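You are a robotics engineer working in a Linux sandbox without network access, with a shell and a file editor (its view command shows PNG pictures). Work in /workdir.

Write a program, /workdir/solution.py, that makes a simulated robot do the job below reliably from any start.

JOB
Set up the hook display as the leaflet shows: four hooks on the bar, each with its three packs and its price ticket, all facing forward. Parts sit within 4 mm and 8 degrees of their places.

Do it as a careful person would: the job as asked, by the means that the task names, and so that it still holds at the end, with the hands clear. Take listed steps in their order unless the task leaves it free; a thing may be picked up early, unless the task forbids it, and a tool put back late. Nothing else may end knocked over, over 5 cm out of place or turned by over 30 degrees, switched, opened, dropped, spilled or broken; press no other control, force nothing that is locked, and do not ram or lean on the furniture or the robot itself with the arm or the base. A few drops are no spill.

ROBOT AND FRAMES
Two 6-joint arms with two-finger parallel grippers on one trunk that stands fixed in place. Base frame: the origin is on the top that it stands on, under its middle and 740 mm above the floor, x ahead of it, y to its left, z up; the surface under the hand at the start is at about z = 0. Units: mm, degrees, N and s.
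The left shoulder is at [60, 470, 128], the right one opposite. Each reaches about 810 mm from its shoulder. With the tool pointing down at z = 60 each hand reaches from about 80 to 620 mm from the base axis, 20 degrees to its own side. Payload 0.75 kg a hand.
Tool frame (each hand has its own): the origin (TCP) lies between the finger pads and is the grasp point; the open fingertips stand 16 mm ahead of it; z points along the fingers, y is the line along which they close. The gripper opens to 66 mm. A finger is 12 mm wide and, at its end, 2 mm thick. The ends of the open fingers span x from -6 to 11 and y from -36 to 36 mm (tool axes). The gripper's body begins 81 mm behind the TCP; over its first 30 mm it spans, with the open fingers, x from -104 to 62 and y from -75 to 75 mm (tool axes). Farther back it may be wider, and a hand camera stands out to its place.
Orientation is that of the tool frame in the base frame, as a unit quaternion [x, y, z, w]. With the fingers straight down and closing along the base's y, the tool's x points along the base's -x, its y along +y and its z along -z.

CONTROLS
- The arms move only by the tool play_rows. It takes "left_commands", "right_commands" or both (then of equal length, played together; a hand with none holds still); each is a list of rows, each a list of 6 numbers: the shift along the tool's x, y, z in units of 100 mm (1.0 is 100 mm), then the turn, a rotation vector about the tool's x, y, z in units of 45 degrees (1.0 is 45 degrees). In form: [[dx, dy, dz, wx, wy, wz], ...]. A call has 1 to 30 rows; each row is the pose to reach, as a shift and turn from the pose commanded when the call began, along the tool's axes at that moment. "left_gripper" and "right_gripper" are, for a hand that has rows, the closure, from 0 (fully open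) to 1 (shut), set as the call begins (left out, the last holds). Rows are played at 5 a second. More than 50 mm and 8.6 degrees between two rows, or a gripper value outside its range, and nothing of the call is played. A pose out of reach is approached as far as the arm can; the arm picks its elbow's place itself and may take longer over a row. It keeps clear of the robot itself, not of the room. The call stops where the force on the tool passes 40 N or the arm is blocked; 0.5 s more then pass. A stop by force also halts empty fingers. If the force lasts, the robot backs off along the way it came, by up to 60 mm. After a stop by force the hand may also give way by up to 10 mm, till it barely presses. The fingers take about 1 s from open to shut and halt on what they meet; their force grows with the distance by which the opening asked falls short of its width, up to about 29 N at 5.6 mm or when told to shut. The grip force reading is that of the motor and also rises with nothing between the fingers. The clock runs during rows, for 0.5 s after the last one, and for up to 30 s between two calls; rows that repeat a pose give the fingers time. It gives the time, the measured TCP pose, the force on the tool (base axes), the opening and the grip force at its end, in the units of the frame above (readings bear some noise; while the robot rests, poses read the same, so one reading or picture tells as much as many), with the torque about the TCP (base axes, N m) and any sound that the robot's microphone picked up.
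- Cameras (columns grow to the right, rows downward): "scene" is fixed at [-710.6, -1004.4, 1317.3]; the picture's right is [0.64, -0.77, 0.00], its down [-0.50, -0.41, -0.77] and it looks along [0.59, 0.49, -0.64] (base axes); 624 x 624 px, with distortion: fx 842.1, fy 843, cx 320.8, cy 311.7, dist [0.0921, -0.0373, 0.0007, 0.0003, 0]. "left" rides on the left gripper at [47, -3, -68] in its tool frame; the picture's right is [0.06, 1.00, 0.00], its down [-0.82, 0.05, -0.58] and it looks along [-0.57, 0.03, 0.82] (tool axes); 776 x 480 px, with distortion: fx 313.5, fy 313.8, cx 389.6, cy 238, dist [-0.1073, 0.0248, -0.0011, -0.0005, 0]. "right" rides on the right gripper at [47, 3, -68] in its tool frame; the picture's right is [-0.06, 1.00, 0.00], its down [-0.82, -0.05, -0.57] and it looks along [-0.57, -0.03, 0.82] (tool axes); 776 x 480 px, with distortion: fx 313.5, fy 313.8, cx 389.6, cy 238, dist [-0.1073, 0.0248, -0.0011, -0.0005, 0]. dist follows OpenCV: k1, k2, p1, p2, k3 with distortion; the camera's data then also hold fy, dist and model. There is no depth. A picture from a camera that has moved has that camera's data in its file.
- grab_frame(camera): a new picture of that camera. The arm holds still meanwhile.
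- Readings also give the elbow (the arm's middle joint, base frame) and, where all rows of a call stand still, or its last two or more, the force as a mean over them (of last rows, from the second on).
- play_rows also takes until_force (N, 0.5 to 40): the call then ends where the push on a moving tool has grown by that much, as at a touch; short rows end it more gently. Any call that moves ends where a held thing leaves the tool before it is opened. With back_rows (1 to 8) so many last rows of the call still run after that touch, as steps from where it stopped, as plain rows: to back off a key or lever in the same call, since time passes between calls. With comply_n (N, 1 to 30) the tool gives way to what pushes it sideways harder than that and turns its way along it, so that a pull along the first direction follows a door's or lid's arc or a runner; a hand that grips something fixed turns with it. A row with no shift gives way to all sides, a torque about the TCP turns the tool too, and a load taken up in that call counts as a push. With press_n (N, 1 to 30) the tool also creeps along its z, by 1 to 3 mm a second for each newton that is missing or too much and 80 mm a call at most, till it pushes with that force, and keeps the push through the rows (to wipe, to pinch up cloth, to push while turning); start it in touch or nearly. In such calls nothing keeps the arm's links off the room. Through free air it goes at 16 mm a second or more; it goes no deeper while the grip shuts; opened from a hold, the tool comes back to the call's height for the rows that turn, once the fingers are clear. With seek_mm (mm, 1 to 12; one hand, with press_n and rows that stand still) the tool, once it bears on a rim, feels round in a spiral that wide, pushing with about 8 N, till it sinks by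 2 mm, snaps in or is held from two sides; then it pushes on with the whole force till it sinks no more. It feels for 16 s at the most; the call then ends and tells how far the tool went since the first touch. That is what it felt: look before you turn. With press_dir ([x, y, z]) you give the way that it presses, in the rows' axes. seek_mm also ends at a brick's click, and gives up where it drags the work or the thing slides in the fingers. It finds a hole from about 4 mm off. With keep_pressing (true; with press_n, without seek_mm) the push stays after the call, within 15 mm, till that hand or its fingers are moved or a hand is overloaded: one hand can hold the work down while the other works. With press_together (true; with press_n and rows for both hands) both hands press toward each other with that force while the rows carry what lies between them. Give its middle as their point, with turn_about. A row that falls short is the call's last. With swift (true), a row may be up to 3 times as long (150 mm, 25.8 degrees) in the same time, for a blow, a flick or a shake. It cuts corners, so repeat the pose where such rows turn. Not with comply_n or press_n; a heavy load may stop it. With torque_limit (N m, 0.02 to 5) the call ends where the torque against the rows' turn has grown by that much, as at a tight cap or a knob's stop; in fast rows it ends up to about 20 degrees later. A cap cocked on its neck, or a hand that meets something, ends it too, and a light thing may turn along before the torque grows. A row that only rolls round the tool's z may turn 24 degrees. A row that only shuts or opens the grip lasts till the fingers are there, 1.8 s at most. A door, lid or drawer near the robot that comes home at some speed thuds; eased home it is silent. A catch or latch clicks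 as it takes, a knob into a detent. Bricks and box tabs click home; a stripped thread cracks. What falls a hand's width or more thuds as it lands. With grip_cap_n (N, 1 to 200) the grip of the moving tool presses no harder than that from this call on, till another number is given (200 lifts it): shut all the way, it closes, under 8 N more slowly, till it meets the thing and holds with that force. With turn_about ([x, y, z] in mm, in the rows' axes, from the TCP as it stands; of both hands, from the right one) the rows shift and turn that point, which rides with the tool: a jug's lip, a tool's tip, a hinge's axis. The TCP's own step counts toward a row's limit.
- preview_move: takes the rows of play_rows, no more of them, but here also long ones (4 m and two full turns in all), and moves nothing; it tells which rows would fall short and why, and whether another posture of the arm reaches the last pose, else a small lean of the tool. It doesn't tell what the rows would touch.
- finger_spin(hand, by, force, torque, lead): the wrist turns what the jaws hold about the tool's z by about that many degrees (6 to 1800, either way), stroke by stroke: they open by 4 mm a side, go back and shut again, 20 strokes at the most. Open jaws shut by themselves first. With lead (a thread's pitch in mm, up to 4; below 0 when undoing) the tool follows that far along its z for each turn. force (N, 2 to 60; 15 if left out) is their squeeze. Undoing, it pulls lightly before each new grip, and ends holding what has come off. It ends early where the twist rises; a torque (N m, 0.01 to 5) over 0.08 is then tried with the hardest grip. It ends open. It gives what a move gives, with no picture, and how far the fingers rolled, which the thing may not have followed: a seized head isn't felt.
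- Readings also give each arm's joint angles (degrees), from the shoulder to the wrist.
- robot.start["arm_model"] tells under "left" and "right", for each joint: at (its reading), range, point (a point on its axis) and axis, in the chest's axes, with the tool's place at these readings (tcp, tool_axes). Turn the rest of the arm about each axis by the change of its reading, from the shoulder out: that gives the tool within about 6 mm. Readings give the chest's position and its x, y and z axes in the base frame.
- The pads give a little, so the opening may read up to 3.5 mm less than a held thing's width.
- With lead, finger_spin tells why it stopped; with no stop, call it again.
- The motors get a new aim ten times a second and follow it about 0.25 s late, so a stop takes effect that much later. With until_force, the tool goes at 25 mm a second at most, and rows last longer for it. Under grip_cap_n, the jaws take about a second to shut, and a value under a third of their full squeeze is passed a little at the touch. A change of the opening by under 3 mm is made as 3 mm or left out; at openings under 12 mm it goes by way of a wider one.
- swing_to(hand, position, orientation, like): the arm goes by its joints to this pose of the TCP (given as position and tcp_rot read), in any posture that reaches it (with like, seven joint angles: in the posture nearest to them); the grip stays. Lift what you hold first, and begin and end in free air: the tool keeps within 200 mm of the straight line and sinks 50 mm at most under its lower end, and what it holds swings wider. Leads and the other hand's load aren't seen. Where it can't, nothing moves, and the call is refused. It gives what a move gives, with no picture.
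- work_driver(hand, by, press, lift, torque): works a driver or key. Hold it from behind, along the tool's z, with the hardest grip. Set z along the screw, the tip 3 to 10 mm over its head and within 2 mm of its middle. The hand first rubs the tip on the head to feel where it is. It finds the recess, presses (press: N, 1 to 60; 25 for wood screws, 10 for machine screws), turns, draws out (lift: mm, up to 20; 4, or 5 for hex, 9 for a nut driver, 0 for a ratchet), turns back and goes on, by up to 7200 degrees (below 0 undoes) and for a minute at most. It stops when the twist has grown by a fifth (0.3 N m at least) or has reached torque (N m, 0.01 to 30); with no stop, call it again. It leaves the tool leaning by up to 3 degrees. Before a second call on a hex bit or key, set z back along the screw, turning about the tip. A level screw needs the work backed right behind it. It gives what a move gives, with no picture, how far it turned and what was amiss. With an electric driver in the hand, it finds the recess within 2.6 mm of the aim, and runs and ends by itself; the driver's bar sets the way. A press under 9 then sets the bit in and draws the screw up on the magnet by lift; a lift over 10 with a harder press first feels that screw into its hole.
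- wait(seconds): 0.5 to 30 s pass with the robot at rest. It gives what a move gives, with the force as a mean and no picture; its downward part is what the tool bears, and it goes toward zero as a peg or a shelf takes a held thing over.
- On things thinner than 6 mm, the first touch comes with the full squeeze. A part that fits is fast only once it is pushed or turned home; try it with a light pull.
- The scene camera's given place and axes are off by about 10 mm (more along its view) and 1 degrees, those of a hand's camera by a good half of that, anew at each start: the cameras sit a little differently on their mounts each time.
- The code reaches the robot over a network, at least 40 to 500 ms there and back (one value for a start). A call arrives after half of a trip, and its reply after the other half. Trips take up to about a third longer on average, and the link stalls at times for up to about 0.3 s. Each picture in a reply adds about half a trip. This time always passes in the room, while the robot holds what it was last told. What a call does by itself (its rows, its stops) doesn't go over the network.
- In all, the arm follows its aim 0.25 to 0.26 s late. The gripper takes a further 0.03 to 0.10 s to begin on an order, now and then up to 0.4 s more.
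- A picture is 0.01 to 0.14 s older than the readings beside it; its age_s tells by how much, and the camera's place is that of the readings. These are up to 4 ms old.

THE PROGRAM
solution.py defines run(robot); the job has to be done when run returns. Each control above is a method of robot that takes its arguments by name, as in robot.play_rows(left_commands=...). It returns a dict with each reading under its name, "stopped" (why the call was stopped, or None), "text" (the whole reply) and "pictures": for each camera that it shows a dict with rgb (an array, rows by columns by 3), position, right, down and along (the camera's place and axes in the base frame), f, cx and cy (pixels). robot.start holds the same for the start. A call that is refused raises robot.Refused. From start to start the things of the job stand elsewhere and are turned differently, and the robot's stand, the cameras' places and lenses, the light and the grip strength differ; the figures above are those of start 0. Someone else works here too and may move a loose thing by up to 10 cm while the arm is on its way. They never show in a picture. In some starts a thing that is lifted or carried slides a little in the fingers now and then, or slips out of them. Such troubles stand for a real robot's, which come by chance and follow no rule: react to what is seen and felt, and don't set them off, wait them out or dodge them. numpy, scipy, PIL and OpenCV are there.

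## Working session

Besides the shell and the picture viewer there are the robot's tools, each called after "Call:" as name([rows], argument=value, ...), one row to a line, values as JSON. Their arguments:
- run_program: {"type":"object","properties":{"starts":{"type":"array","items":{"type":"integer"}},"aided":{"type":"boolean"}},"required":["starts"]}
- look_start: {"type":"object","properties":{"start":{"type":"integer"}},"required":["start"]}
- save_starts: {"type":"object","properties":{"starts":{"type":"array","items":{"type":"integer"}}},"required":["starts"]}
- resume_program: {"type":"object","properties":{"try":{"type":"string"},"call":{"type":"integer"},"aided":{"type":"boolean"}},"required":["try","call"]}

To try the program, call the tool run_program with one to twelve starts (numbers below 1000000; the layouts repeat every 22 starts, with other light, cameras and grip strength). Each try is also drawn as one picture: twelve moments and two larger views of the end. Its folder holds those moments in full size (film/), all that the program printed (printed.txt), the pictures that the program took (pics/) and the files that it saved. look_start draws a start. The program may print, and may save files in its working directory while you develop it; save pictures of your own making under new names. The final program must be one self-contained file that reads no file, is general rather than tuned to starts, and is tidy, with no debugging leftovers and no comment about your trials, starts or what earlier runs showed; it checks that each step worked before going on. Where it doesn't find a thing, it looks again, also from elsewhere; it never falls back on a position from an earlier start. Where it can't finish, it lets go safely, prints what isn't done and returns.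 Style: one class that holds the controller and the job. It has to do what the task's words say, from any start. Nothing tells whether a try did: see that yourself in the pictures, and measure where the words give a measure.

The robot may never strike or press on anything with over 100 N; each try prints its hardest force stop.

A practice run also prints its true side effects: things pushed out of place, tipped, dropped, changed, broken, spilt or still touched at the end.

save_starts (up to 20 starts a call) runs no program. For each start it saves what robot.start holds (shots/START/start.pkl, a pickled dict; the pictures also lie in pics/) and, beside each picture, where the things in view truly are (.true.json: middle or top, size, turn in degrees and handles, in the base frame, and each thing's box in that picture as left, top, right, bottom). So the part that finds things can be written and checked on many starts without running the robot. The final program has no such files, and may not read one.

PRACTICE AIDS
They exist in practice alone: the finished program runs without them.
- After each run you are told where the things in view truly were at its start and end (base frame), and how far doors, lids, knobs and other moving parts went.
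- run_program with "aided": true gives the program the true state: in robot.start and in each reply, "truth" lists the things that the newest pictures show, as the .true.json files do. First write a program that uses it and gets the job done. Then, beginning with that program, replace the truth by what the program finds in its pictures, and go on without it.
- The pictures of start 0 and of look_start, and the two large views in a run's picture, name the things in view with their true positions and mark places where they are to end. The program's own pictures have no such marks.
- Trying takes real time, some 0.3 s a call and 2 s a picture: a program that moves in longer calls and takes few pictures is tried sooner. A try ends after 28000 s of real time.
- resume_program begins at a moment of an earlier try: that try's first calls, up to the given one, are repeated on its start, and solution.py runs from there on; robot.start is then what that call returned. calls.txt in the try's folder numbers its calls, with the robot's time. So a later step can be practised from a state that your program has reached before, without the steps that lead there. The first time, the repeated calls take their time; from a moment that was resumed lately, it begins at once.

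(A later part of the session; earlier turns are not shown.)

```bash
cd /workdir && cat src/d_bench.py
```

```text
# ---------------------------------------------------------------------------------------- bench

class Bench:
    """What the pictures have shown of the table and all that stands on it."""

    def __init__(self, origin, arms, dice):
        self.origin, self.arms, self.dice = origin, arms, dice
        self.stand = Body(STAND, pose(origin))
        self.fixtures, self.leeway = {}, {}
        for name, (shape, offset, leeway) in FIXTURES.items():
            self.fixtures[name] = Body(shape, pose(origin + offset))
            self.leeway[name] = np.array([leeway, leeway, 0.5, 0.1, 0.1, leeway / 5])
        self.fixed = [self.stand, *self.fixtures.values(), Body(WALL, pose(origin)), Body(MAST, np.eye(4))]
        self.fixed += [Body(SOCKET, pose(arm.shoulder * [1, 1, 0])) for arm in arms]
        self.display = Body(DISPLAY, pose(origin))
        self.middle = X * (origin[0] - 215)  # where both hands reach well
        self.steps = display_slots(origin)
        self.slots = [slot for step in self.steps for slot in step]
        self.parts = []
        self.corners = TABLE + origin[:2]
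        cells = np.mgrid[tuple(slice(low + 20, high, 25) for low, high in self.corners.T)].reshape(2, -1).T
        cells = np.c_[cells, np.full(len(cells), 20)]
        for body in self.fixed:
            cells = cells[body.shape.distance(apply(inverse(body.pose), cells)) > 3]
        self.cells, self.unseen = cells, np.ones(len(cells))

    @staticmethod
    def find_stand(view, wrist):
        """The stand's origin, or None. Its lean in the picture is put down to a turn of the wrist."""
        found = []
        for x, y in itertools.product(range(350, 501, 50), range(-160, 161, 40)):
            stand = Body(STAND, pose((x, y, 0))).loosen([18, 18, 14, 3, 3, 3])
            share = hunt(view, stand, [stand], tries=1)
            found.append((share * min(view.support(stand)[1] / 350, 1), stand.pose))
            if found[-1][0] > 0.8:
                break
        share, at = max(found, key=lambda entry: entry[0])
        return (wrist + (at[:3, 3] - wrist) @ at[:3, :3]) * [1, 1, 0] if share > 0.55 else None

    def missing(self):
        """The kinds of which too few parts are known for sure."""
        return [kind for kind, count in COUNTS.items() if sum(p.kind is kind and p.trusted for p in self.parts) < count]

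    def loose(self):
        return [part for part in self.parts if not part.placed]

    def things(self, *without):
        """All bodies but the arms, what they hold, and those named."""
        without += tuple(arm.load for arm in self.arms)
        return [body for body in self.fixed + self.parts if body not in without]

    def lasting(self, part):
        """The bodies, other than a part, that cannot be cleared away."""
        return [body for body in self.things(part) if body in self.fixed or body.slot or body.kind.name == 'ticket']

    def on_table(self, points):
        return ((points[..., :2] > self.corners[0] + 5) & (points[..., :2] < self.corners[1] - 5)).all(-1)

    def forget(self, part):
        self.parts.remove(part)
        if part.slot:
            part.slot.part = None
        distance = np.linalg.norm((self.cells - part.middle)[:, :2], axis=1)
        self.unseen = np.maximum(self.unseen, np.exp(-(distance / (150 if part.trusted else 50)) ** 2))

    def study(self, view, arm):
        """Learns from a picture where the camera and the things are."""
        bodies = self.things()
        for other in self.arms:
            bodies += other.bodies()[-2:] if other is arm else other.bodies()
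        self.locate(view, arm, bodies)
        if view.located:
            self.locate_fixtures(view, bodies)
        for other in self.arms:
            if other is not arm and other.load:
                self.watch(view, other)
        for part in sorted(self.parts, key=lambda p: np.linalg.norm(p.middle - view.eye)):
            if part in bodies and not self.review(view, part, bodies):
                self.forget(part)
                bodies.remove(part)
        if self.missing():
            puzzling = self.discover(view, bodies)
            self.unseen *= 1 - self.coverage(view, self.cells, bodies) * np.where(
                view.read(puzzling, view.project(self.cells)[0]), 0.5, 0.97)
        missing = self.missing()
        self.parts = [part for part in self.parts if part.trusted or part.kind in missing]
        if not missing:
            self.unseen[:] = 0.02

    def find_in_hand(self, view, arm):
        """Measures how the load sits between the fingers. Returns how well the picture bears that out.
        A ticket that is held by its faces shows only its edge, and so only how its plane lies."""
        own = copy.copy(view)
        own.pose = arm.mount
        grip, best = arm.grip, 0.0
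        part = Part(arm.load.kind, None)
        part.pivot, part.front = apply(grip.tool, FINGERTIP - 6 * Z), arm.load.front
        spreads = ([2, 0.7, 2, 1.5, 3, 1.5], [4, 1, 6, 3, 10, 3], [7, 2, 10, 10, 25, 10])
        if part.kind.name == 'ticket' and grip.width < 6:
            spreads = ([0.01, 0.5, 0.01, 1, 0.01, 1],)
        for level, spread in enumerate(spreads):
            for share in (0, 1, 0.5) if grip.hold else (0,):
                if level < 2 or best < 0.7:
                    part.pose = inverse(between(grip.tool, grip.other, share))
                    hunt(own, part.loosen(spread), [part])
                    share, match = self.judge(own, part, [])
                    if share > 0.1 and match > best + 0.04 * max(level, 1):
                        best, found = match, part.pose
        if best > 0.45:
            part.pose = found
            self.read_print(own, part, [])
            grip.tool, arm.load.front = inverse(part.pose), part.front
        return best

    def watch(self, view, arm):
        """Measures an arm's load in a picture that the other hand took."""
        part, bodies = arm.load, self.things() + arm.bodies()[1:]
        before, across = part.pose, abs(arm.tool[:3, 1])
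        for size in (1.5, 7):
            if self.judge(view, part, bodies)[0] > 0.3:
                hunt(view, part.loosen(np.r_[size * np.sqrt(1 - across ** 2) + 0.5, 1.5 * size * across + 1]), [part], bodies)
                part.spread = None
                if self.judge(view, part, bodies)[1] > 0.7 - size / 60:
                    arm.grip.tool, part.seen = inverse(part.pose) @ arm.tool, view.number
                    return
                part.pose = before

    def locate(self, view, arm, bodies):
        """Finds the camera's true pose from the stand, if enough of that is in sight."""
        marks = [self.stand] + [self.fixtures[name] for name in ('rail', 'rack') if self.leeway[name][:2].max() < 2]
        if sum(view.support(mark, bodies)[1] for mark in marks) < 70:
            return
        slopes = arm.error_slopes(arm.read)
        spread = np.hypot(1.5 * np.sqrt(np.diag(slopes @ arm.errors.doubt @ slopes.T)), [1.5] * 3 + [0.3] * 3)
        view.pivot = inverse(arm.mount)[:3, 3]
        view.loosen(spread)
        support = hunt(view, view, marks, bodies, tries=2)
        stray = np.linalg.norm(difference(view.pose, view.anchor, view.pivot) / spread)
        view.located = support > 0.55 and stray < 5
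        if view.located:
            arm.calibrate(view.pose @ inverse(arm.mount), view.doubt)
        else:
            view.pose = view.anchor
        view.spread = None

    def locate_fixtures(self, view, bodies):
        """Narrows down where the rail, the ticket rack and the leaflet stand."""
        for name, body in self.fixtures.items():
            leeway, before = self.leeway[name], body.pose
            if leeway[:2].max() > 1.5 and view.support(body, bodies)[1] > 90:
                if hunt(view, body.loosen(leeway), [body], bodies) > 0.7:
                    blur = np.sqrt(np.diag(view.doubt))[:3].max() * np.array([1, 1, 0, 0, 0, 0.2])
                    self.leeway[name] = np.minimum(leeway, 3 * np.sqrt(np.diag(body.doubt)) + blur + 0.3)
                else:
                    body.pose = before
                body.spread = None

    @staticmethod
    def coverage(view, points, bodies):
        """How well a view shows each point: 1 near and in plain sight, 0 hidden."""
        pixels, depth = view.project(points)
        seen = (depth > 40) & (abs(pixels - view.centre) < view.centre * [0.85, 0.88]).all(1)
        worth = np.clip((700 - np.linalg.norm(points - view.eye, axis=1)) / 250, 0, 1) * seen
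        seen = worth > 0
        worth[seen] *= ~view.hidden(points[seen], bodies)
        return worth

    @staticmethod
    def judge(view, part, bodies):
        """The share of a part that is in sight, and how well (0 to 1) the picture bears it out."""
        kind = part.kind
        facing, seen, pixels = view.sees(part, kind.skin, kind.normals, bodies)
        if seen.sum() < 8:
            return 0.0, 0.0
        support, count = view.support(part, bodies)
        if kind.colour:
            paint = view.read((view.tint if kind.name == 'pack' else view.paint)[kind.colour], pixels)
            painted = max(paint[which].sum() / (which.sum() + 0.5) for which in (seen, seen & ~kind.printed))
            support = min(support + 0.1, painted + (0.05 if kind.name == 'pack' else 0.45), (support + painted) / 2 + 0.05)
        return seen.sum() / facing.sum() * min(count / 25, 1), support

    def review(self, view, part, bodies):
        """Follows a known part in a new picture. False if it is not there any more."""
        distance = np.linalg.norm(part.middle - view.eye)
        if distance > 650 or view.project(part.middle)[1] < 0:
            return True
        share, _ = self.judge(view, part, bodies)
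        if share < 0.3:
            return True
        before, results = part.pose, []
        if part.slot:
            rest = part.slot.rest() @ (HALF_TURN if before[0, 0] < 0 else np.eye(4))
            anchors = [(shifted(rest, (before - rest)[:3, 3] * (part.kind.play[:3] > 1.5)), part.kind.play)]
        else:
            anchors = [(rest, np.array([4, 4, 1.2, 1, 1, 3.5])) for rest in self.rests_near(part)]
        if not anchors or part.slot:
            anchors.append((before, np.array([3, 3, 3, 4, 4, 4])))
        for widely, (anchor, spread) in itertools.product((False, True), anchors):
            if results and max(results)[0] > (0.6 if part.slot else 0.7 if widely else 1):
                break
            part.pose = anchor
            if not widely:
                fit([view], [part.loosen(spread)], bodies, (min(3 + 900 / distance, 9), 4, 2, 2))
            elif share > 0.45 and distance < 500:
                hunt(view, part.loosen(1.7 * spread), [part], bodies)
            else:
                break
            share, match = self.judge(view, part, bodies)
            results.append((match - 0.05 * widely - 0.06 * (anchor is before), len(results), share, match, part.pose))
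        share, match, part.pose = max(results)[2:]
        part.spread = None
        range_ = distance / max(share, 0.1)
        if match > 0.55 and range_ < 1.3 * part.nearest + 60:
            part.nearest = range_
        else:
            part.pose = before
        if match > 0.55:
            if part.slot is None or not part.placed:
                self.read_print(view, part, bodies)
            part.seen = view.number
            part.doubt_left *= 1 - 0.85 * np.clip((match - 0.5) * 4, 0, 1) * np.clip((750 - range_) / 350, 0, 1)
        if not part.trusted and part.slot is None:
            return match > 0.6 or share < 0.6 or range_ > 1.2 * part.nearest
        if match > 0.4 or share < 0.75 or distance > 450:
            return True
        if part.slot and part.trusted:
            part.doubt_left, part.looks = 0.5, 0
            return True
        return False

    def sockets(self):
        return [self.fixtures['rack'].pose @ pose(place) for place in RACK_SOCKETS]

    def rests_near(self, part):
        """The poses near that of a part in which it would rest on the table or in the rack."""
        found = [at for socket in self.sockets() for at in (socket, socket @ HALF_TURN)
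                 if part.kind.name == 'ticket' and np.linalg.norm(difference(at, part.pose)) < 14]
        for rest, twin in itertools.product(part.kind.rests, (np.eye(4), HALF_TURN)[:2 if part.kind.colour else 1]):
            rest = rest @ twin
            if angle(rest[2, :3], part.pose[2, :3]) < 13 and abs(rest[2, 3] - part.pose[2, 3]) < 10:
                spin = part.pose[:3, :3] @ rest[:3, :3].T
                at = pose(rotation=turn(Z * bearing(spin[:2, 0] + spin[1::-1, 1] * [1, -1]))) @ rest
                at = shifted(at, (part.middle - apply(at, part.shape.middle)) * [1, 1, 0])
                if not any(np.allclose(at, other) for other in found):
                    found.append(at)
        return found

    @staticmethod
    def read_print(view, part, bodies):
        """Tells a part's coloured front from its pale back, and turns its pose round if need be."""
        kind = part.kind
        if kind.colour is None:
            return
        face = kind.skin[kind.printed]
        inner = kind.printed & ((kind.skin > face.min(0) + 5) & (kind.skin < face.max(0) - 5))[:, 1:].all(1)
        _, seen, pixels = view.sees(part, kind.skin[inner], kind.normals[inner], bodies)
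        if seen.sum() > 15:
            painted = view.read(view.paint[kind.colour], pixels[seen]).mean() / (0.3 if kind.name == 'pack' else 0.12)
            area = cv2.contourArea(cv2.convexHull(pixels[seen].astype(np.float32)))
            part.front -= kind.normals[inner][seen][0, 0] * np.clip(painted - 1, -1, 1) * min(area / 600, 2)
        if part.front < 0:
            part.pose, part.front = part.pose @ HALF_TURN, -part.front

    def discover(self, view, bodies):
        """Looks for the missing parts. Returns a mask of what stays unexplained."""
        grid = np.stack(np.meshgrid(*map(np.arange, view.size)), -1)[::4, ::4]
        riders = view.silhouette([(shape, view.pose @ at) for shape, at in view.riders], 5)
        puzzling = np.zeros(view.valid.shape, bool)

        def over_table(level):
            points = view.on_level(grid, level)
            near = self.on_table(points) & (np.linalg.norm(points - view.eye, axis=-1) < 680)
            return cv2.resize(near.astype(np.uint8), tuple(view.size)) > 0

        def covered(which, grow):
            return view.silhouette([(b.shape, b.pose) for b in which], grow)

        self.try_seats(view, bodies)
        for colour in COLOURS:
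            kinds = [kind for kind in self.missing() if kind.colour == colour]
            if kinds:
                twins = [b for b in bodies if isinstance(b, Part) and b.kind.colour == colour]
                mask = (view.paint[colour] & over_table(40) & ~riders & ~covered(twins, 5)
                        & ~covered([self.fixtures['leaflet']], 3))
                puzzling |= self.explain(view, mask, kinds, bodies)
        if HOOKS in self.missing():
            paint = cv2.dilate(np.any(list(view.paint.values()), 0).astype(np.uint8), np.ones((9, 9))) > 0
            mask = ((view.gradients(view.smooth)[2] > 0.45) & view.valid & over_table(0) & ~riders & ~paint
                    & ~covered(bodies, 6))
            puzzling |= self.explain(view, mask, [HOOKS], bodies)
        return cv2.dilate(puzzling.astype(np.uint8), np.ones((15, 15))) > 0

    def admit(self, view, part, bodies):
        share, _ = self.judge(view, part, bodies)
        part.nearest, part.seen = np.linalg.norm(part.middle - view.eye) / share, view.number
        self.read_print(view, part, bodies)
        self.parts.append(part)
        bodies.append(part)

    def try_seats(self, view, bodies):
        """Looks for missing parts in the sockets of the rack and in the empty slots."""
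        tickets = list(TICKETS.values())
        seats = [(at, tickets, None) for at in self.sockets()]
        seats += [(slot.way()[-1], tickets if slot.kind in tickets else [slot.kind], slot) for slot in self.slots
                  if slot.part is None and (slot.hook is None or slot.hook.filled)]
        for at, kinds, slot in seats:
            for kind in (kind for kind in kinds if kind in self.missing()):
                part = Part(kind, at)
                if np.linalg.norm(part.middle - view.eye) > 520 or self.judge(view, part, bodies)[0] < 0.6 or \
                        any(np.linalg.norm(part.middle - other.middle) < 15 for other in self.parts):
                    break
                fit([view], [part.loosen([2.5, 2.5, 1, 1, 2, 1.5])], bodies, (6, 4, 2, 2))
                part.spread = None
                if self.judge(view, part, bodies)[1] > 0.68:
                    part.slot, part.front = slot, 1.5
                    if slot:
                        slot.part = part
                    self.admit(view, part, bodies)

    def explain(self, view, mask, kinds, bodies):
        """Adds the parts that account for the blobs of a mask. Returns the blobs that are left."""
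        count, labels = cv2.connectedComponents(cv2.dilate(mask.astype(np.uint8), np.ones((7, 7))))
        sizes = np.bincount(labels[mask], minlength=count)
        left = np.zeros_like(mask)
        for label in np.argsort(-sizes)[:6]:
            for _ in range(3):
                blob = mask & (labels == label)
                pixels = np.argwhere(blob)[:, ::-1]
                if len(pixels) < 50:
                    break
                scale = (view.on_level(pixels.mean(0), 30) - view.eye) @ view.pose[:3, 2] / view.f
                if len(pixels) * scale ** 2 < 170 if kinds[0].colour else np.ptp(pixels, axis=0).max() * scale < 25:
                    break
                part = self.identify(view, mask, pixels, kinds, bodies)
                if part is None:
                    left |= blob
                    break
                self.admit(view, part, bodies)
                mask = mask & ~view.silhouette([(part.shape, part.pose)], 5)
        return left

    def identify(self, view, mask, pixels, kinds, bodies):
        """The part that best accounts for some pixels of a mask, or None. It is first taken to be
        upright, then to rest in another way, and at last to lean on something."""
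        paint = cv2.GaussianBlur(mask.astype(np.float32), (0, 0), 2)
        near = np.linalg.norm(view.on_level(pixels.mean(0), 30) - view.eye) < 430
        tumbled = Rotation.random(400, rng=self.dice).as_matrix()
        room, found = Room(self.things()), []
        for stage, count in enumerate((3000, 6000, 12000)[:2 + near]):
            for kind in kinds:
                rests = kind.rests[(kind.rests[:, 2, 2] > 0.9) == (stage == 0)]
                if stage == 2:
                    rests = np.array([grounded(kind.shape, rotation) for rotation in tumbled])
                if not len(rests):
                    continue
                for at in view.guesses(kind, pixels, rests, paint if kind.colour else None, self.dice, count)[:3 + stage]:
                    part = Part(kind, at).loosen([6, 6, 2, 2, 3, 10] if stage < 2 else [10] * 6)
                    fit([view], [part], bodies, (5, 3, 2, 2))
                    part.spread = None
                    share, match = self.judge(view, part, bodies)
                    outline = view.silhouette([(part.shape, part.pose)], 3)
                    accounted = (mask & outline).sum() / min(len(pixels), outline.sum() * (0.4 if kind.colour else 0.3) + 1)
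                    gaps = [distance for distance, body in room.gaps([(part.shape, part.pose)], 6) if body]
                    if (share > (0.55, 0.75, 0.8)[stage] and match > (0.64, 0.68, 0.72)[stage] and accounted > 0.5
                            and self.on_table(part.middle) and min(gaps, default=0) > -7 and (gaps or stage < 2)
                            and all(np.linalg.norm(part.pose[:3, 3] - other.pose[:3, 3]) > 20 for other in self.parts)):
                        found.append((match + 0.3 * (mask & outline).sum() / len(pixels) - 0.04 * stage, match, part))
            if found and max(match for _, match, _ in found) > 0.8:
                break
        return max(found, key=lambda entry: entry[0])[2] if found else None
```

```bash
cd /workdir && cat src/e_plan.py
```

```text
# ------------------------------------------------------------------------------------- planning

class Station:
    """A place where a part is taken up or put down, with the part's poses on the way there."""

    def __init__(self, shape, way, bodies, slot=None, cost=0):
        self.shape, self.way, self.bodies, self.slot, self.cost = shape, way, bodies, slot, cost
        self.strain, self.access = functools.cache(self.strain), functools.cache(self.access)

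    def rooms(self):
        """The surroundings, and the part by itself."""
        return Room(self.bodies), Room([Body(self.shape, self.way[-1])])

    def strain(self, arm, grip):
        """A quick measure of how near the arm would come to its limits."""
        ends = [arm.joints(at @ grip.tool) for at in (self.way[0], self.way[-1])]
        slack, elbow = min(map(arm.slack, ends)), min(joints[2] for joints in ends)
        return max(1 - slack / 14, 0) + max(2 - elbow / 18, 0) ** 2 if slack > -6 else np.inf

    def access(self, arm, grip, needed=2.0):
        """What the lack of room costs, and the tool's pose from which the open hand comes in."""
        tool = self.way[-1] @ grip.tool
        held = self.sweep(arm, [at @ grip.tool for at in self.way[::-1]], grip.width, self.rooms[0], needed)
        if held >= 0:
            for far, back in itertools.product((48, 28), (-tool[:3, 2], unit(Z - tool[:3, 2]), Z)):
                outside = shifted(tool, back * far)
                empty = self.sweep(arm, [tool, outside], grip.opening, self.rooms[0], needed)
                if empty >= 0 and self.frees([tool, outside], grip.opening, needed):
                    return 2.5 * (1 - min(held, empty)) ** 2 + (48 - far) / 40, outside
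        return np.inf, None

    def way_in(self, arm, grip):
        """That pose, or None; once the move is under way, less room will do."""
        return next((outside for needed in (2.0, -1.0)
                     if (outside := self.access(arm, grip, needed)[1]) is not None), None)

    def frees(self, tools, width, needed):
        """Whether the open hand passes the part along some poses."""
        return all(self.rooms[1].clear(hand(tool, width), needed) for tool in stepped(tools, 10))

    def admits(self, arm, tool):
        """Whether the arm, from its elbow to the middle line of its hand, fits at a pose."""
        return (arm.slack(arm.joints(tool) * [1, 1, 1, 1, 1, 0]) > -4
                and self.rooms[0].clear([(SPINE, tool)] + arm.links(tool, 0)[3:], -1))

    def rate(self, arm, grip):
        """A measure, in mm, of the room that a grip leaves; below zero where there is none."""
        tool, least, lacking = self.way[-1] @ grip.tool, 13.0, 0.0
        for at in (tool, self.way[0] @ grip.tool, shifted(tool, tool[:3, 2] * -28)):
            if grip.skew > grip.hold.skew or lacking < -40 or not self.admits(arm, at):
                return -np.inf
            links, slack = arm.links(at, grip.opening), arm.slack(arm.joints(arm.reading_for(at)))
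            gaps = [distance for distance, _ in self.rooms[0].gaps(links, 13)] + [4 * slack - 3]
            if at is tool:
                gaps += [4 * distance - 5 for distance, body in self.rooms[1].gaps(links[:3], 4.5) if body]
            least, lacking = min(least, *gaps), lacking + sum(min(distance, 0) for distance in gaps)
        return least + 0.3 * lacking - 0.1 * grip.skew

    def polish(self, arm, grip, step, dice):
        """The rating of the best grip found within some degrees of a given one, and that grip."""
        best = self.rate(arm, grip)
        for _ in range(25):
            tried = grip.hold.grip(np.clip(grip.shares + dice.normal(size=3) * step / 25, 0, 1),
                                   turn(dice.normal(size=3) * step) @ grip.tool[:3, :3])
            if (worth := self.rate(arm, tried)) > best:
                best, grip = worth, tried
        return best, grip

    def improvise(self, arm, holds, dice):
        """Searches all ways to pinch the part for those that leave an arm the most room."""
        found = []
        for axes in Rotation.random(9000, rng=dice).as_matrix():
            hold, shares = holds[dice.integers(len(holds))], dice.uniform(size=3)
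            if len(found) < 2400 and self.way[-1][2, :3] @ axes[:, 2] < 0 and \
                    self.admits(arm, self.way[-1] @ hold.grip(shares, axes).tool):
                grips = [hold.grip(shares, axes @ turn(Z * roll)) for roll in range(0, 360, 20)]
                found += [(self.rate(arm, grip), grip) for grip in grips]
        for count, step in ((24, 7), (12, 4), (6, 2.5), (6, 1.2)):
            found = [self.polish(arm, grip, step, dice)
                     for worth, grip in sorted(found, key=lambda entry: -entry[0])[:count] if worth > -np.inf]
        return [grip for worth, grip in found if worth > -2]

    @staticmethod
    def sweep(arm, tools, width, room, needed):
        """The room that the arm has along some poses: 1 is ample, below 0 too little."""
        least, before = 11.0, None
        for tool in stepped(tools, 17):
            joints = arm.reach(tool, needed)
            if joints is None or before is not None and abs(joints - before).max() > 20:
                return -1
            least, before = room.clearance(arm.links(tool, width), least), joints
            if least < needed:
                return -1
        return (least - needed) / (11 - needed)


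Move = collections.namedtuple('Move', 'cost arm part grip stations')  # the first station is its goal


def feasible(moves, most=None, spent=frozenset()):
    """Yields the moves that can be made, with their full cost, roughly from the cheapest on. It tries
    so many at the most, and none whose goal is spent."""
    bounds = [move.cost + sum(s.strain(move.arm, move.grip) for s in move.stations) for move in moves]
    for k in itertools.islice((k for k in np.argsort(bounds) if spent.isdisjoint(moves[k].stations)), most):
        move, cost = moves[k], bounds[k]
        for station in move.stations:
            if cost < np.inf:
                cost += station.access(move.arm, move.grip)[0]
        if cost < np.inf:
            yield move._replace(cost=cost)


def cheapest(moves, among=8):
    return min(itertools.islice(feasible(moves), among), key=lambda move: move.cost, default=None)


def travel_length(a, b):
    """About how far the hand goes between two sets of joint angles."""
    return np.linalg.norm((a - b) * [9, 9, 7, 4, 5, 4], axis=-1)


def detours(arm, start, goal, dice):
    """Joint angles by way of which a route may lead."""
    nodes = []
    for end in (start, goal):
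        tool = arm.frames(end)[5]
        inward = unit((arm.shoulder - tool[:3, 3]) * [1, 1, 0])
        steps = [Z * up + back for up in (50, 110, 170) for back in (0, 70 * inward)]
        steps += [-70 * X, -70 * X + 90 * Z, -80 * tool[:3, 2]]
        nodes += [arm.joints(shifted(tool, step)) for step in steps]
        nodes += [end - [0, back, 0, 0, 0, 0] for back in (12, 30)]
    for share in dice.uniform(size=30):
        nodes.append(np.clip(start + (goal - start) * share + dice.normal(size=6) * [18, 12, 16, 20, 18, 25]
                             - [0, 18, 0, 0, 0, 0], *arm.limits.T))
    return [joints for joints in nodes if arm.slack(joints) >= 0]


def height(placed):
    """How high the hand and its load are, up to where nothing is in their way."""
    return min(lowest(placed[:-4]), HEADROOM)


def escape(arm, joints, room, dice, margin, climb):
    """Joint angles that lead in small steps out of a tight place, always toward more room."""
    def cramp(tool):
        joints = arm.joints(tool)
        slack, placed = arm.slack(joints), arm.laden(joints)
        if slack < min(arm.slack(path[0]), 0) or abs(joints - path[-1]).max() > 15:
            return np.inf
        return sum((24 - distance) ** 4 for distance, _ in room.gaps(placed, 24)) / 2000 - climb * height(placed)

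    path, step = [joints], np.r_[Z, 0, 0, 0]
    for _ in range(24):
        tool, placed = arm.frames(path[-1])[5], arm.laden(path[-1])
        if room.clear(placed, margin) and (climb < 0.2 or height(placed) == HEADROOM):
            break
        for scatter in (0.8, 0.4, 0.2):
            steps = unit(np.vstack([step, step + dice.normal(size=(12, 6)) * scatter]))
            tools = [nudged(tool, step * [14, 14, 14, 3, 3, 3], tool[:3, 3]) for step in steps]
            best = np.argmin(cramps := [cramp(at) for at in tools])
            step = steps[best]
        if cramps[best] < cramp(tool):
            path.append(arm.joints(tools[best]))
    return path


def connect(arm, start, goal, room, dice, margin):
    """Joint angles that lead to a goal clear of everything, and above the loose things if that can
    be; None if none are found."""
    def passable(i, j):
        count = int(lengths[i, j] / (1.5 * margin)) + 1
        for share in sorted(np.arange(1, count + 1) / count, key=lambda s: s * 7.3 % 1):
            joints = nodes[i] + (nodes[j] - nodes[i]) * share
            placed = arm.laden(joints)
            needed = min(margin, *(at_ends - 1.5 + 0.1 * travel_length(joints, nodes[:2])))
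            if height(placed) < min(heights[i], heights[j]) - 12 or not room.clear(placed, needed):
                return False
        return True

    nodes = np.array([start, goal] + detours(arm, start, goal, dice))
    placings = [arm.laden(joints) for joints in nodes]
    at_ends = np.array([room.clearance(placed, 30) for placed in placings[:2]])
    keep = [k for k, placed in enumerate(placings) if k < 2 or room.clear(placed, margin)]
    nodes, heights = nodes[keep], np.array([height(placings[k]) for k in keep])
    places = np.array([placings[k][-5][1][:2, 3] for k in keep])
    low = np.minimum((HEADROOM - heights) / 40, 2)
    lengths = travel_length(nodes[:, None], nodes[None])
    costs = lengths + 90 + 1.5 * (low[:, None] + low) * np.linalg.norm(places[:, None] - places, axis=2)
    checked = set()
    for _ in range(60):
        previous = dijkstra(costs, indices=1, return_predecessors=True)[1]
        if previous[0] < 0:
            break
        path = [0]
        while path[-1] != 1:
            path.append(previous[path[-1]])
        for i, j in zip(path, path[1:]):
            if (i, j) not in checked and not passable(i, j):
                costs[i, j] = costs[j, i] = np.inf
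                break
            checked.add((i, j))
        else:
            return list(nodes[path[1:]])
    return None


def route(arm, start, goal, room, dice):
    """The same, begun and ended in small steps where there is little room."""
    for margin, climb in ((20, 0.05), (12, 0.1), (20, 0.3), (12, 0.3), (6, 0.3)):
        out, back = (escape(arm, end, room, dice, 9 + 30 * climb, climb) for end in (start, goal))
        middle = connect(arm, out[-1], back[-1], room, dice, margin)
        if middle is not None:
            return out[1:] + middle + back[-2::-1]
    return None
```

```bash
cd /workdir && sed -n 1,330p src/f_job.py
```

```text
# ------------------------------------------------------------------------------------------ job

class Setback(Exception):
    """A step did not work out; the job goes on from what is seen then."""


class Job:
    """The controller of both arms, and the job that it does with them."""

    def __init__(self, robot):
        self.robot = robot
        self.dice = np.random.default_rng(0)
        self.arms = [Arm(name, robot.start) for name in ('left', 'right')]
        self.bench = None
        self.busy = None  # the arm that is away from its parking place

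    # ---------------------------------------------------------------------------------- motion

    def play(self, arm, poses, **options):
        """Commands some poses, one a row."""
        for k in range(0, len(poses), 20):
            batch = poses[k:k + 20]
            rows = [[*p[:3, 3] / 100, *turn_of(p) / 45] for p in inverse(arm.aim) @ batch]
            reply = self.robot.play_rows(**{arm.name + '_commands': rows}, **options)
            arm.aim = batch[-1]
            self.note(reply)
            if reply['stopped']:
                arm.lose_aim()
                self.check_load(arm)
                raise Setback(f'the {arm.name} arm stopped: {reply["stopped"]}')
        self.check_load(arm)
        return reply

    def note(self, reply):
        for arm in self.arms:
            arm.note(reply)
            if arm.load:
                arm.load.pose = arm.tool @ inverse(arm.grip.tool)

    def check_load(self, arm):
        if arm.load and arm.width < arm.grip.least:
            part, arm.load = arm.load, None
            self.bench.forget(part)
            raise Setback(f'a {part.kind} slipped out of the {arm.name} hand')

    def follow(self, arm, path, touching=False):
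        """Leads the joints through some angles, making up for their sag and friction."""
        ways, turned, poses = np.zeros(6), arm.angles, [arm.aim]
        for joints in path:
            ways = np.where(abs(joints - turned) > 0.08, np.sign(joints - turned), ways)
            turned = np.where((joints - turned) * ways > 0, joints, turned)
            last, goal = poses[-1], arm.command(joints, ways)
            step = difference(goal, last)
            count = int(max(np.linalg.norm(step[:3]) / 48, np.linalg.norm(step[3:]) / 8.4)) + 1
            poses += [between(last, goal, (k + 1) / count) for k in range(count)]
        self.play(arm, poses[1:])
        if not touching:
            arm.learn_lag(ways)

    @staticmethod
    def eased(rows):
        """Shares of a move that takes so many rows at full speed, begun and ended gently."""
        steps = np.r_[0.4, np.ones(int(rows)), 0.4]
        return np.cumsum(steps) / steps.sum()

    def swing(self, arm, waypoints):
        """Goes from one set of joint angles to the next."""
        path, a = [], arm.angles
        for b in waypoints:
            tools = [arm.frames(a + (b - a) * share)[5] for share in np.linspace(0, 1, 6)]
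            steps = np.array([difference(p, q) for p, q in zip(tools, tools[1:])]).reshape(-1, 2, 3)
            path += [a + (b - a) * share for share in self.eased(5 * (np.linalg.norm(steps, axis=2) / [42, 7.8]).max())]
            a = b
        self.follow(arm, path)

    def travel(self, arm, goal):
        """Goes to some joint angles by a clear route, with the other arm out of the way."""
        if self.busy not in (arm, None):
            self.park(self.busy)
        self.busy = arm
        others = [body for other in self.arms if other is not arm for body in other.bodies()]
        waypoints = None if goal is None else route(arm, goal, Room(self.bench.things() + others), self.dice)
        if waypoints is None:
            raise Setback(f'the {arm.name} arm finds no clear route')
        self.swing(arm, waypoints)

    def park(self, arm):
        self.travel(arm, arm.parked)
        self.busy = None

    def glide(self, arm, tools, pace=14, touching=False):
        """Moves the tool along straight lines, by so many mm a row."""
        path, a = [], arm.read
        for b in map(arm.reading_for, tools):
            rows = np.linalg.norm(difference(b, a) * [1, 1, 1, 3, 3, 3]) / pace
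            path += [arm.joints(between(a, b, share)) for share in self.eased(rows)]
            a = b
        self.follow(arm, path, touching)

    def settle(self, arm, tool, within, point=(0, 0, 0), touching=False):
        """Brings a point of the tool to within some mm of its place. Every joint that is moved
        stops a little off its aim, so only those that matter are. Returns the miss."""
        weights = np.r_[np.ones(3) / within, np.ones(3) * 0.6]
        for attempt in range(6):
            miss = difference(tool, arm.tool, point)
            if np.linalg.norm(miss * weights) < 1 or attempt == 5:
                return miss[:3]
            levers = arm.levers(arm.angles)[0]
            levers[:3] += np.radians(np.cross(levers[3:].T, arm.read[:3, :3] @ point)).T
            levers *= weights[:, None]
            choices = []
            for used in list(itertools.product((0, 1), repeat=6))[1:]:
                step = np.linalg.solve((levers * used).T @ (levers * used) + np.eye(6) * 0.02,
                                       (levers * used).T @ (miss * weights))
                choices.append((np.sum((levers @ step - miss * weights) ** 2) + np.sum((0.15 * levers * used) ** 2)
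                                + 9 * np.sum((abs(step) < 0.09) * used), step))
            self.follow(arm, [arm.angles + min(choices, key=lambda choice: choice[0])[1]], touching)

    def set_fingers(self, arm, width, squeeze=200):
        self.play(arm, [arm.aim], grip_cap_n=squeeze, **{arm.name + '_gripper': 1 - width / 66})

    # --------------------------------------------------------------------------------- looking

    def photograph(self, arm):
        view = View(self.robot.grab_frame(camera=arm.name)['pictures'][arm.name])
        arm.read, arm.view = view.pose @ inverse(arm.stated_mount), view
        view.riders = [(shape, inverse(arm.mount) @ at) for shape, at in fingers(arm.width) + [(YOKE, np.eye(4))]]
        return view

    def look(self, arm):
        """Takes a picture and learns what it can from it."""
        view = self.photograph(arm)
        if arm.load:
            self.bench.find_in_hand(view, arm)
            view.riders.append((arm.load.shape, inverse(arm.grip.tool @ arm.mount)))
        view.pose = arm.tool @ arm.mount
        self.bench.study(view, arm)
        if arm.load:
            arm.load.pose = arm.tool @ inverse(arm.grip.tool)
        return view

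    def get_ready(self):
        """Measures each camera's place against its fingers, then finds the stand."""
        for arm in self.arms:
            self.swing(arm, [arm.parked])
            for tilt in (65, 75, 55):
                self.swing(arm, [arm.joints(pose((390, arm.side * 330, 340), pointing(0, tilt)))])
                view = self.photograph(arm)
                view.pose, view.riders = arm.stated_mount, []
                if hunt(view, view.loosen([6, 6, 6, 0.4, 0.4, 0.4]), [Body(*f) for f in fingers(arm.width)]) > 0.8:
                    arm.mount = view.pose
                    break
            self.swing(arm, [arm.parked])
        for (x, y, heading), arm in itertools.product(((190, 210, -40), (160, 90, -15), (250, 330, -65)), self.arms):
            self.swing(arm, [arm.joints(pose((x, arm.side * y, 330), pointing(arm.side * heading, 8)))])
            view = self.photograph(arm)
            view.pose = arm.tool @ arm.mount
            origin = Bench.find_stand(view, arm.tool[:3, 3])
            if origin is not None:
                self.bench, self.busy = Bench(origin, self.arms, self.dice), arm
                self.bench.study(view, arm)
                return True
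            self.swing(arm, [arm.parked])
        return False

    def vantage(self, arms, points, weights=None, tools=(), then=None):
        """The arm and the joint angles that give the best view of some points, for the least travel
        to there and on to where the arm is to go then."""
        bodies, options = self.bench.things(), []
        if weights is not None:
            points = self.dice.choice(points, 300, p=weights / weights.sum())
        for arm in arms:
            found = [tool for tool in tools if arm.slack(arm.joints(tool)) > 0]
            for target in self.dice.choice(points, 600):
                axes = pointing(self.dice.uniform(-180, 180), self.dice.uniform(-25, 30))
                ray = axes @ unit(np.array([self.dice.uniform(-0.7, -0.1), self.dice.uniform(-0.3, 0.3), 1]))
                tool = pose(target - ray * self.dice.uniform(230, 420) - axes @ arm.mount[:3, 3], axes)
                if HEADROOM + 25 < tool[2, 3] < 400 and len(found) < 50 and arm.slack(arm.joints(tool)) > 4:
                    found.append(tool)
            view = copy.copy(arm.view)
            for tool in found:
                view.pose, joints = tool @ arm.mount, arm.joints(tool)
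                gain = self.bench.coverage(view, points, bodies).mean()
                effort = travel_length(arm.angles, joints) + 700 * (self.busy not in (arm, None))
                if then is not None:
                    effort += 3 * travel_length(joints, then)
                options.append((gain / (1500 + effort), arm, tool))
        room = Room(bodies)
        for gain, arm, tool in sorted(options, key=lambda option: -option[0]):
            joints = arm.reach(tool)
            if gain > 0 and joints is not None:
                placed = arm.laden(joints)
                if lowest(placed[:-4]) > HEADROOM and room.clear(placed, 18):
                    return arm, joints
        return None, None

    def survey(self):
        """Looks about till every part is found and has been seen well, or looking brings no more."""
        bench = self.bench
        for count in range(36):
            unsure, missing = [part for part in bench.loose() if part.unsure], bench.missing()
            points = [bench.cells] + [part.surroundings() for part in unsure]
            if count % 3 == 2 and any(kind.name == 'ticket' for kind in missing):
                points += [apply(at, Z * 35) for at in bench.sockets()] * 6
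            weights, points = bench.unseen * bool(missing), np.vstack(points)
            if not unsure and weights.sum() < 2:
                break
            arm, joints = self.vantage(self.arms, points, np.r_[weights, [4] * (len(points) - len(weights))])
            if arm is None:
                break
            self.travel(arm, joints)
            view = self.look(arm)
            for part in unsure:
                part.looks += bench.coverage(view, part.middle[None], [])[0] + 0.15
            bench.unseen *= 0.95

    # -------------------------------------------------------------------------------- planning

    def way_up(self, part, bodies):
        """The poses by which a part comes free, from the last one back to where it is."""
        if part.slot:
            way = part.slot.way()
            return [shifted(part.pose, (at - way[-1])[:3, 3]) for at in way]
        room, body = Room(bodies), lambda at: [(part.shape, at)]
        needed = min(room.clearance(body(part.pose), 5) - 1.5, 3) if part.pose[2, 3] > 0 else -9
        sideways = [turn(Z * (bearing(part.pose[:3, 0]) + a)) @ X * far
                    for far in (40, 80, 130) for a in (0, 180, 45, -45, 90, -90, 135, -135)]
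        for steps in [[Z * 25]] + [[step + Z * 25, step + Z * 9, Z * 9] for step in sideways]:
            way = [shifted(part.pose, step) for step in steps] + [part.pose]
            if all(room.clear(body(at), needed + 0.5 * min(at[2, 3] - part.pose[2, 3], 6))
                                for at in stepped(way, 8)[:-1]):
                return way
        return [shifted(part.pose, Z * 25), part.pose]

    def source(self, part, bodies=None):
        bodies = self.bench.things(part) if bodies is None else bodies
        return Station(part.shape, self.way_up(part, bodies), bodies)

    def target(self, slot, part):
        return Station(part.shape, slot.way(), self.bench.things(part), slot, slot.failures)

    def pickups(self, part, bodies=None):
        """The ways to get hold of a part, as the beginnings of moves."""
        for arm in self.arms:
            if arm.load is part:
                return [Move(0, arm, part, arm.grip, ())]
        source = self.source(part, bodies)
        return [Move(grip.cost + 0.6 * (self.busy not in (arm, None)) + part.failures * self.dice.uniform(0.5, 1.5),
                     arm, part, grip, (source,)) for arm in self.arms for grip in part.kind.grips + part.grips]

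    def awkwardness(self, part, bodies):
        """What it costs to get hold of a part among some bodies."""
        move = cheapest(self.pickups(part, bodies), 5)
        return move.cost - part.failures if move else np.inf

    def examine(self, part):
        """Searches for further grips if the usual ones leave little room at a part."""
        for bodies, bearable in ((self.bench.lasting(part), 3.5), (self.bench.things(part), 9)):
            if part.searches < 6 and self.awkwardness(part, bodies) > bearable + 3 * bool(part.grips):
                part.searches += 1
                for arm in self.arms:
                    part.grips += self.source(part, bodies).improvise(arm, part.kind.holds, self.dice)
                return

    def delivery(self, parts, slots):
        """The best move that takes one of the parts straight to one of the slots."""
        moves = []
        for part in parts:
            pickups = [move for move in self.pickups(part) if move.grip.cost < FIRM]
            for target in (self.target(slot, part) for slot in slots if slot.kind is part.kind):
                moves += [move._replace(cost=move.cost + target.cost, stations=(target,) + move.stations)
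                          for move in pickups]
        return cheapest(moves)

    def spots(self, part, rest, avoid):
        """Free places on the table where a part could rest in a given way. They are clear of the
        display, unless the part is due and so will not stay."""
        bench = self.bench
        passing = avoid is None and any(slot.kind is part.kind for slot in self.due())
        bodies = bench.things(part) + [bench.display] * (not passing)
        room, spots = Room(bodies), []
        cells = bench.cells[(bench.cells[:, 0] > 70) & (bench.cells[:, 0] < bench.origin[0] - 60)
                            & (abs(bench.cells[:, 1]) < 600)]
        if avoid is not None:
            cells = cells[np.linalg.norm((cells - avoid)[:, :2], axis=1) > 190]
        odds = 1 + 4 * (abs(cells[:, 1]) < 150)
        for space in (48, 32, 20):
            for cell in self.dice.choice(cells, 900, p=odds / odds.sum()):
                at = pose(rotation=turn(Z * self.dice.uniform(-180, 180) * self.dice.choice([0.2, 1]))) @ rest
                at = shifted(at, (cell - apply(at, part.shape.middle)) * [1, 1, 0])
                if len(spots) < 120 and room.clear([(part.shape, shifted(at, Z * 50))], space) and \
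                        all(body is None for _, body in room.gaps([(part.shape, at)], 0.65 * space)):
                    hindering = gap(part.shape, at, DISPLAY, bench.display.pose, 48) < 48
                    if passing or not hindering:
                        spots.append(Station(part.shape, [shifted(at, Z * 40), at], bodies, None,
                                             (48 - space) / 14 + hindering))
            if len(spots) > 80:
                break
        return spots

    def goals(self, part):
        """Some arms and grips, as moves, with which a part could be fitted once its turn has come."""
        bench, goals = self.bench, []
        slots = [slot for slot in bench.slots if slot.kind is part.kind and not slot.filled]
        for slot, arm in itertools.product(slots if part.kind is HOOKS else slots[:1], self.arms):
            target = Station(part.shape, slot.way(), bench.lasting(part))
            goals += itertools.islice(feasible([Move(grip.cost, arm, part, grip, (target,))
                                                for grip in part.kind.grips if grip.cost < FIRM]), 6)
        return goals

    def relays(self, part, avoid=None):
        """Yields moves that put a part down elsewhere, the best first, each with whether the part
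        could be taken to a slot from there. A ticket is put into an empty hook."""
        bench, ticket = self.bench, part.kind.name == 'ticket'
        goals, pickups = self.goals(part), self.pickups(part)
        for rest in [pose(Z * BAR_TOP)] if ticket else part.kind.rests[:3]:
            suited = [move for move in pickups if lowest([(HAND, rest @ move.grip.tool)]) > 8]
            by_arm = [feasible([move for move in suited if move.arm is arm]) for arm in self.arms]
            spots, tried = None, set()
            while len(tried) < 16 and (firsts := [move for moves in by_arm for move in itertools.islice(moves, 10)]):
                if spots is None:
                    spots = [self.target(slot, part) for slot in bench.steps[-1] if slot.hook.part and not slot.part
                             ] if ticket else self.spots(part, rest, avoid)
                moves = []
                for spot in spots:
                    onward = min((goal.cost + spot.strain(goal.arm, goal.grip) for goal in goals), default=np.inf)
                    far = np.linalg.norm((spot.way[-1] - part.pose)[:2, 3]) / 700
                    aside = np.linalg.norm((spot.way[-1][:3, 3] - bench.middle)[:2]) / 150
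```

```bash
cd /workdir && sed -n 331,610p src/f_job.py
```

```text
                    moves += [move._replace(cost=move.cost + spot.cost + far + min(onward, 8 + aside), stations=(spot,))
                              for move in firsts if spot not in tried]
                for move in feasible(moves, 400, tried):
                    tried.add(move.stations[0])
                    yield move, any(feasible([goal._replace(stations=move.stations) for goal in goals]))
            if tried:
                return

    def relay(self, part, avoid=None, makeshift=True):
        """The best of those moves from which the part can go on; else, as a makeshift, the best."""
        first = None
        for move, leads_on in self.relays(part, avoid):
            if leads_on:
                return move
            first = first or move
        return first if makeshift else None

    def clear_middle(self, part):
        """A move that makes room for a part where both hands can reach it."""
        def distance(other):
            return np.linalg.norm((other.middle - self.bench.middle)[:2])

        others = [p for p in self.bench.loose() if p is not part and p.slot is None and p.moves < 4 and distance(p) < 150]
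        if any(feasible(self.pickups(part))):
            return next(filter(None, (self.relay(p, self.bench.middle) for p in sorted(others, key=distance))), None)
        return None

    def unblock(self, part):
        """A move that clears away a neighbour which keeps the hand from a part."""
        def choices(*gone):
            return len(list(itertools.islice(feasible(self.pickups(part, self.bench.things(part, *gone))), 6)))

        neighbours = sorted((p for p in self.bench.loose() if p is not part and p.kind.name != 'ticket' and p.moves < 4),
                            key=lambda p: np.linalg.norm(p.middle - part.middle))[:4]
        now = choices()
        if choices(*neighbours) > now:
            for count in (1, 2, 3, 4):
                for gone in itertools.combinations(neighbours, count):
                    if choices(*gone) > now:
                        move = next(filter(None, (self.relay(p, part.middle) for p in gone)), None)
                        if move:
                            return move
        return None

    def in_the_way(self, part):
        """Whether a loose part would hinder the display, or be hard to reach once that is full."""
        bench = self.bench
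        if part.kind.name == 'ticket' or part.failures > 5:
            return False
        distance = gap(part.shape, part.pose, DISPLAY, bench.display.pose, 150)
        if distance < 42:
            return True
        if not part.reachable and (distance < 150 or part.middle[0] > bench.origin[0]):
            part.reachable = not part.grips and self.awkwardness(part, bench.fixed + [bench.display]) < 3.5
            return not part.reachable and not any(slot.filled for slot in bench.steps[1])
        return False

    def due(self):
        """The empty slots of the leaflet's first unfinished step. Tickets go in from the far end,
        so that one can be passed from hand to hand by way of an empty hook."""
        for step in self.bench.steps:
            slots = [slot for slot in step if not slot.filled and slot.failures < 6
                     and (slot.hook is None or slot.hook.filled)]
            if slots and slots[0].kind.name == 'ticket':
                return [max(slots, key=lambda slot: abs(slot.hook.place[1] - self.bench.fixtures['rack'].pose[1, 3]))]
            if slots:
                return slots
        return []

    def next_move(self, slots):
        """What hinders is cleared away first; then the parts that are due go to their slots."""
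        held = [arm.load for arm in self.arms if arm.load]
        loose = [part for part in self.bench.loose() if part not in held and part.moves < 7]
        hindering = sorted(filter(self.in_the_way, loose), key=lambda part: (part.failures, -part.middle[2]))
        if held:
            return self.delivery(held, slots) or self.relay(held[0])
        wanted = sorted((part for part in loose if any(slot.kind is part.kind for slot in slots)),
                        key=lambda part: part.failures + part.moves)
        deliver = functools.partial(self.delivery, slots=slots)
        pass_on = functools.partial(self.relay, makeshift=False)
        for planner, parts in ((self.examine, hindering), (deliver, [hindering] * (len(hindering) == 1)),
                               (self.relay, hindering), (self.unblock, hindering), (deliver, [wanted]),
                               (pass_on, wanted), (self.examine, wanted), (self.unblock, wanted),
                               (self.relay, [part for part in wanted if not part.moves or part.pose[2, 2] < 0.9]),
                               (self.clear_middle, wanted), (self.relay, wanted)):
            move = next(filter(None, map(planner, parts)), None)
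            if move:
                return move
        return None

    # -------------------------------------------------------------------------------- handling

    def approach(self, arm, part, grip, tool):
        """The grip, the part's way up and the hand's way in, for the part as it was last seen. A grip
        that was searched for keeps the tool turned as it was, or is searched for afresh."""
        if part not in self.bench.parts:
            raise Setback(f'a {part.kind} is not where it was')
        source = self.source(part)
        if grip.hold:
            grip = grip.hold.grip(grip.shares, (inverse(part.pose) @ tool)[:3, :3])
            for step in (1, 1, 2, 1):
                if source.rate(arm, grip) + 0.1 * grip.skew < 8:
                    grip = source.polish(arm, grip, step, self.dice)[1]
        outside = source.way_in(arm, grip)
        if outside is None:
            raise Setback(f'the hand no longer fits at a {part.kind}')
        return grip, source.way, outside

    def take(self, arm, part, grip):
        """Looks at a part from afar and from near, grips it and lifts it."""
        grip, way, outside = self.approach(arm, part, grip, part.pose @ grip.tool)
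        near = arm.reach(outside)
        above = [shifted(outside, Z * up - outside[:3, 2] * back) for back in (20, 50, 80, 110, 140) for up in (0, 40)]
        above += [arm.frames(near - [0, back, 0, 0, 0, 0])[5] for back in (10, 16)]
        if abs(arm.width - 66) > 3:
            self.set_fingers(arm, 66)
        _, joints = self.vantage([arm], part.surroundings(), tools=above, then=near)
        if joints is not None:
            self.travel(arm, joints)
            self.look(arm)
        for _ in range(3):
            grip, way, outside = self.approach(arm, part, grip, outside)
            if abs(arm.width - grip.opening) > 3:
                self.set_fingers(arm, grip.opening)
            self.travel(arm, arm.reach(outside))
            before = part.pose
            view = self.look(arm)
            grip, way, outside = self.approach(arm, part, grip, outside)
            if part.seen == view.number and np.linalg.norm(difference(part.pose, before)) < 7:
                break
        else:
            self.bench.forget(part)
            raise Setback(f'a {part.kind} does not show clearly')
        tool = part.pose @ grip.tool
        self.glide(arm, [outside, tool] if np.linalg.norm(difference(outside, arm.tool)) > 4 else [tool])
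        if np.linalg.norm(self.settle(arm, tool, 1.6)) < 5:
            self.set_fingers(arm, 0, part.kind.squeeze)
        if not grip.least < arm.width < grip.width + 2.5:
            self.set_fingers(arm, grip.opening)
            self.glide(arm, [outside])
            self.look(arm)
            raise Setback(f'the fingers missed a {part.kind}')
        arm.load, arm.grip = part, grip.closed(inverse(arm.tool) @ tool, arm.width)
        if part.slot:
            part.slot.part, part.slot = None, None
        self.glide(arm, [shifted(arm.tool, (at - way[-1])[:3, 3]) for at in way[-2::-1]])
        self.look(arm)

    def put(self, arm, station):
        """Brings the load to a slot or a spot, lets go of it there and looks at it."""
        part, slot = arm.load, station.slot
        self.travel(arm, arm.reach(station.way[0] @ arm.grip.tool))
        for _ in range(4):
            self.look(arm)
            station = Station(part.shape, slot.way() if slot else station.way, self.bench.things(), slot)
            outside = station.way_in(arm, arm.grip)
            if outside is None or not slot and not Room(self.bench.things()).clear([(part.shape, station.way[0])], 10):
                raise Setback(f'the {part.kind} cannot be put down as it is held')
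            off = difference(station.way[0], part.pose, part.shape.middle)
            if np.linalg.norm(off) < 6:
                break
            self.glide(arm, [station.way[0] @ arm.grip.tool])
        fitting = {'hook': self.seat, 'pack': self.thread, 'ticket': self.insert}[part.kind.name]
        (fitting if slot else self.set_down)(arm, station.way)
        back = outside[:3, 3] - (station.way[-1] @ arm.grip.tool)[:3, 3]
        arm.load = None
        part.leave(slot)
        if slot is None:
            part.pose = pose(part.pose[:3, 3] * [1, 1, 0] + station.way[-1][:3, 3] * Z, station.way[-1][:3, :3])
        self.set_fingers(arm, arm.grip.opening, part.kind.squeeze)
        self.glide(arm, [shifted(arm.tool, back)])
        self.look(arm)

    def carry(self, arm, way, within, pace=10, touching=False):
        """Moves the load through some poses of its own. Returns by how much it misses the last."""
        tools = [at @ arm.grip.tool for at in way]
        self.glide(arm, tools, pace, touching)
        point = inverse(arm.grip.tool)[:3, 3]
        if within:
            return self.settle(arm, tools[-1], within, point, touching)
        return difference(tools[-1], arm.tool, point)[:3]

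    def set_down(self, arm, way):
        self.carry(arm, [shifted(way[-1], Z * 6)], 2.5)
        self.carry(arm, [shifted(way[-1], Z * -1.5)], None, 4, True)

    def seat(self, arm, way):
        """Lowers a hook into its notch on the bar."""
        for _ in range(4):
            self.carry(arm, way[1:2], 1.0)
            self.look(arm)
            self.settle(arm, way[1] @ arm.grip.tool, 1.0, inverse(arm.grip.tool)[:3, 3])
            if self.carry(arm, [shifted(way[2], Z * 8)], None, 5, True)[2] > -4:
                self.carry(arm, [shifted(way[2], Z * -1.5)], None, 4, True)
                self.look(arm)
                if arm.load.pose[2, 3] < way[2][2, 3] + 2.5:
                    return
        self.carry(arm, way[1::-1], None)
        raise Setback('a hook does not go onto the bar')

    def thread(self, arm, way):
        """Slides a pack along the prong to its place."""
        self.settle(arm, way[0] @ arm.grip.tool, 1.5, inverse(arm.grip.tool)[:3, 3])
        for stage in (way[1:3], way[3:4]):
            if np.linalg.norm(self.carry(arm, stage, None)) > 6:
                self.carry(arm, way[2::-1], None)
                raise Setback('a pack does not go onto the prong')
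        self.look(arm)
        self.settle(arm, way[3] @ arm.grip.tool, 1.2, inverse(arm.grip.tool)[:3, 3])
        self.carry(arm, way[4:], None, 4, True)

    def insert(self, arm, way):
        """Sticks a ticket into the slot on its hook."""
        for _ in range(6):
            self.carry(arm, way[1:2], 0.8)
            self.look(arm)
            self.settle(arm, way[1] @ arm.grip.tool, 0.6, inverse(arm.grip.tool)[:3, 3])
            if self.carry(arm, [shifted(way[2], Z * 8)], None, 2, True)[2] > -2.5:
                self.carry(arm, [shifted(way[2], Z * -1)], None, 3, True)
                return
        self.carry(arm, way[:1], None)
        raise Setback('a ticket does not go into its hook')

    # ------------------------------------------------------------------------------------ work

    def advance(self):
        """Makes one move toward the finished display. False once there is none left to make."""
        bench = self.bench
        if not any(arm.load for arm in self.arms):
            self.survey()
        slots = self.due()
        if not slots:
            return False
        move = self.next_move(slots)
        if move is None:
            for slot in slots:
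                slot.failures += 1
            bench.unseen[:] = 1
            return True
        station = move.stations[0]
        try:
            if not move.arm.load:
                self.take(move.arm, move.part, move.grip)
            if station.way_in(move.arm, copy.copy(move.arm.grip)) is not None:
                self.put(move.arm, station)
        except Setback:
            (station.slot if move.arm.load and station.slot else move.part).failures += 1
            raise
        return True

    def work(self):
        for _ in range(90):
            try:
                if not self.advance():
                    break
            except Setback as setback:
                print(f'Setback: {setback}.')

    def finish(self):
        if self.busy:
            self.park(self.busy)
        undone = [slot.name for slot in self.bench.slots if not slot.filled]
        print('Not done: ' + ', '.join(undone) + '.' if undone else 'The display is set up.')

    def run(self):
        if self.get_ready():
            self.work()
            self.finish()
        else:
            print('Not done: the stand is nowhere to be seen.')


def run(robot):
    Job(robot).run()
```

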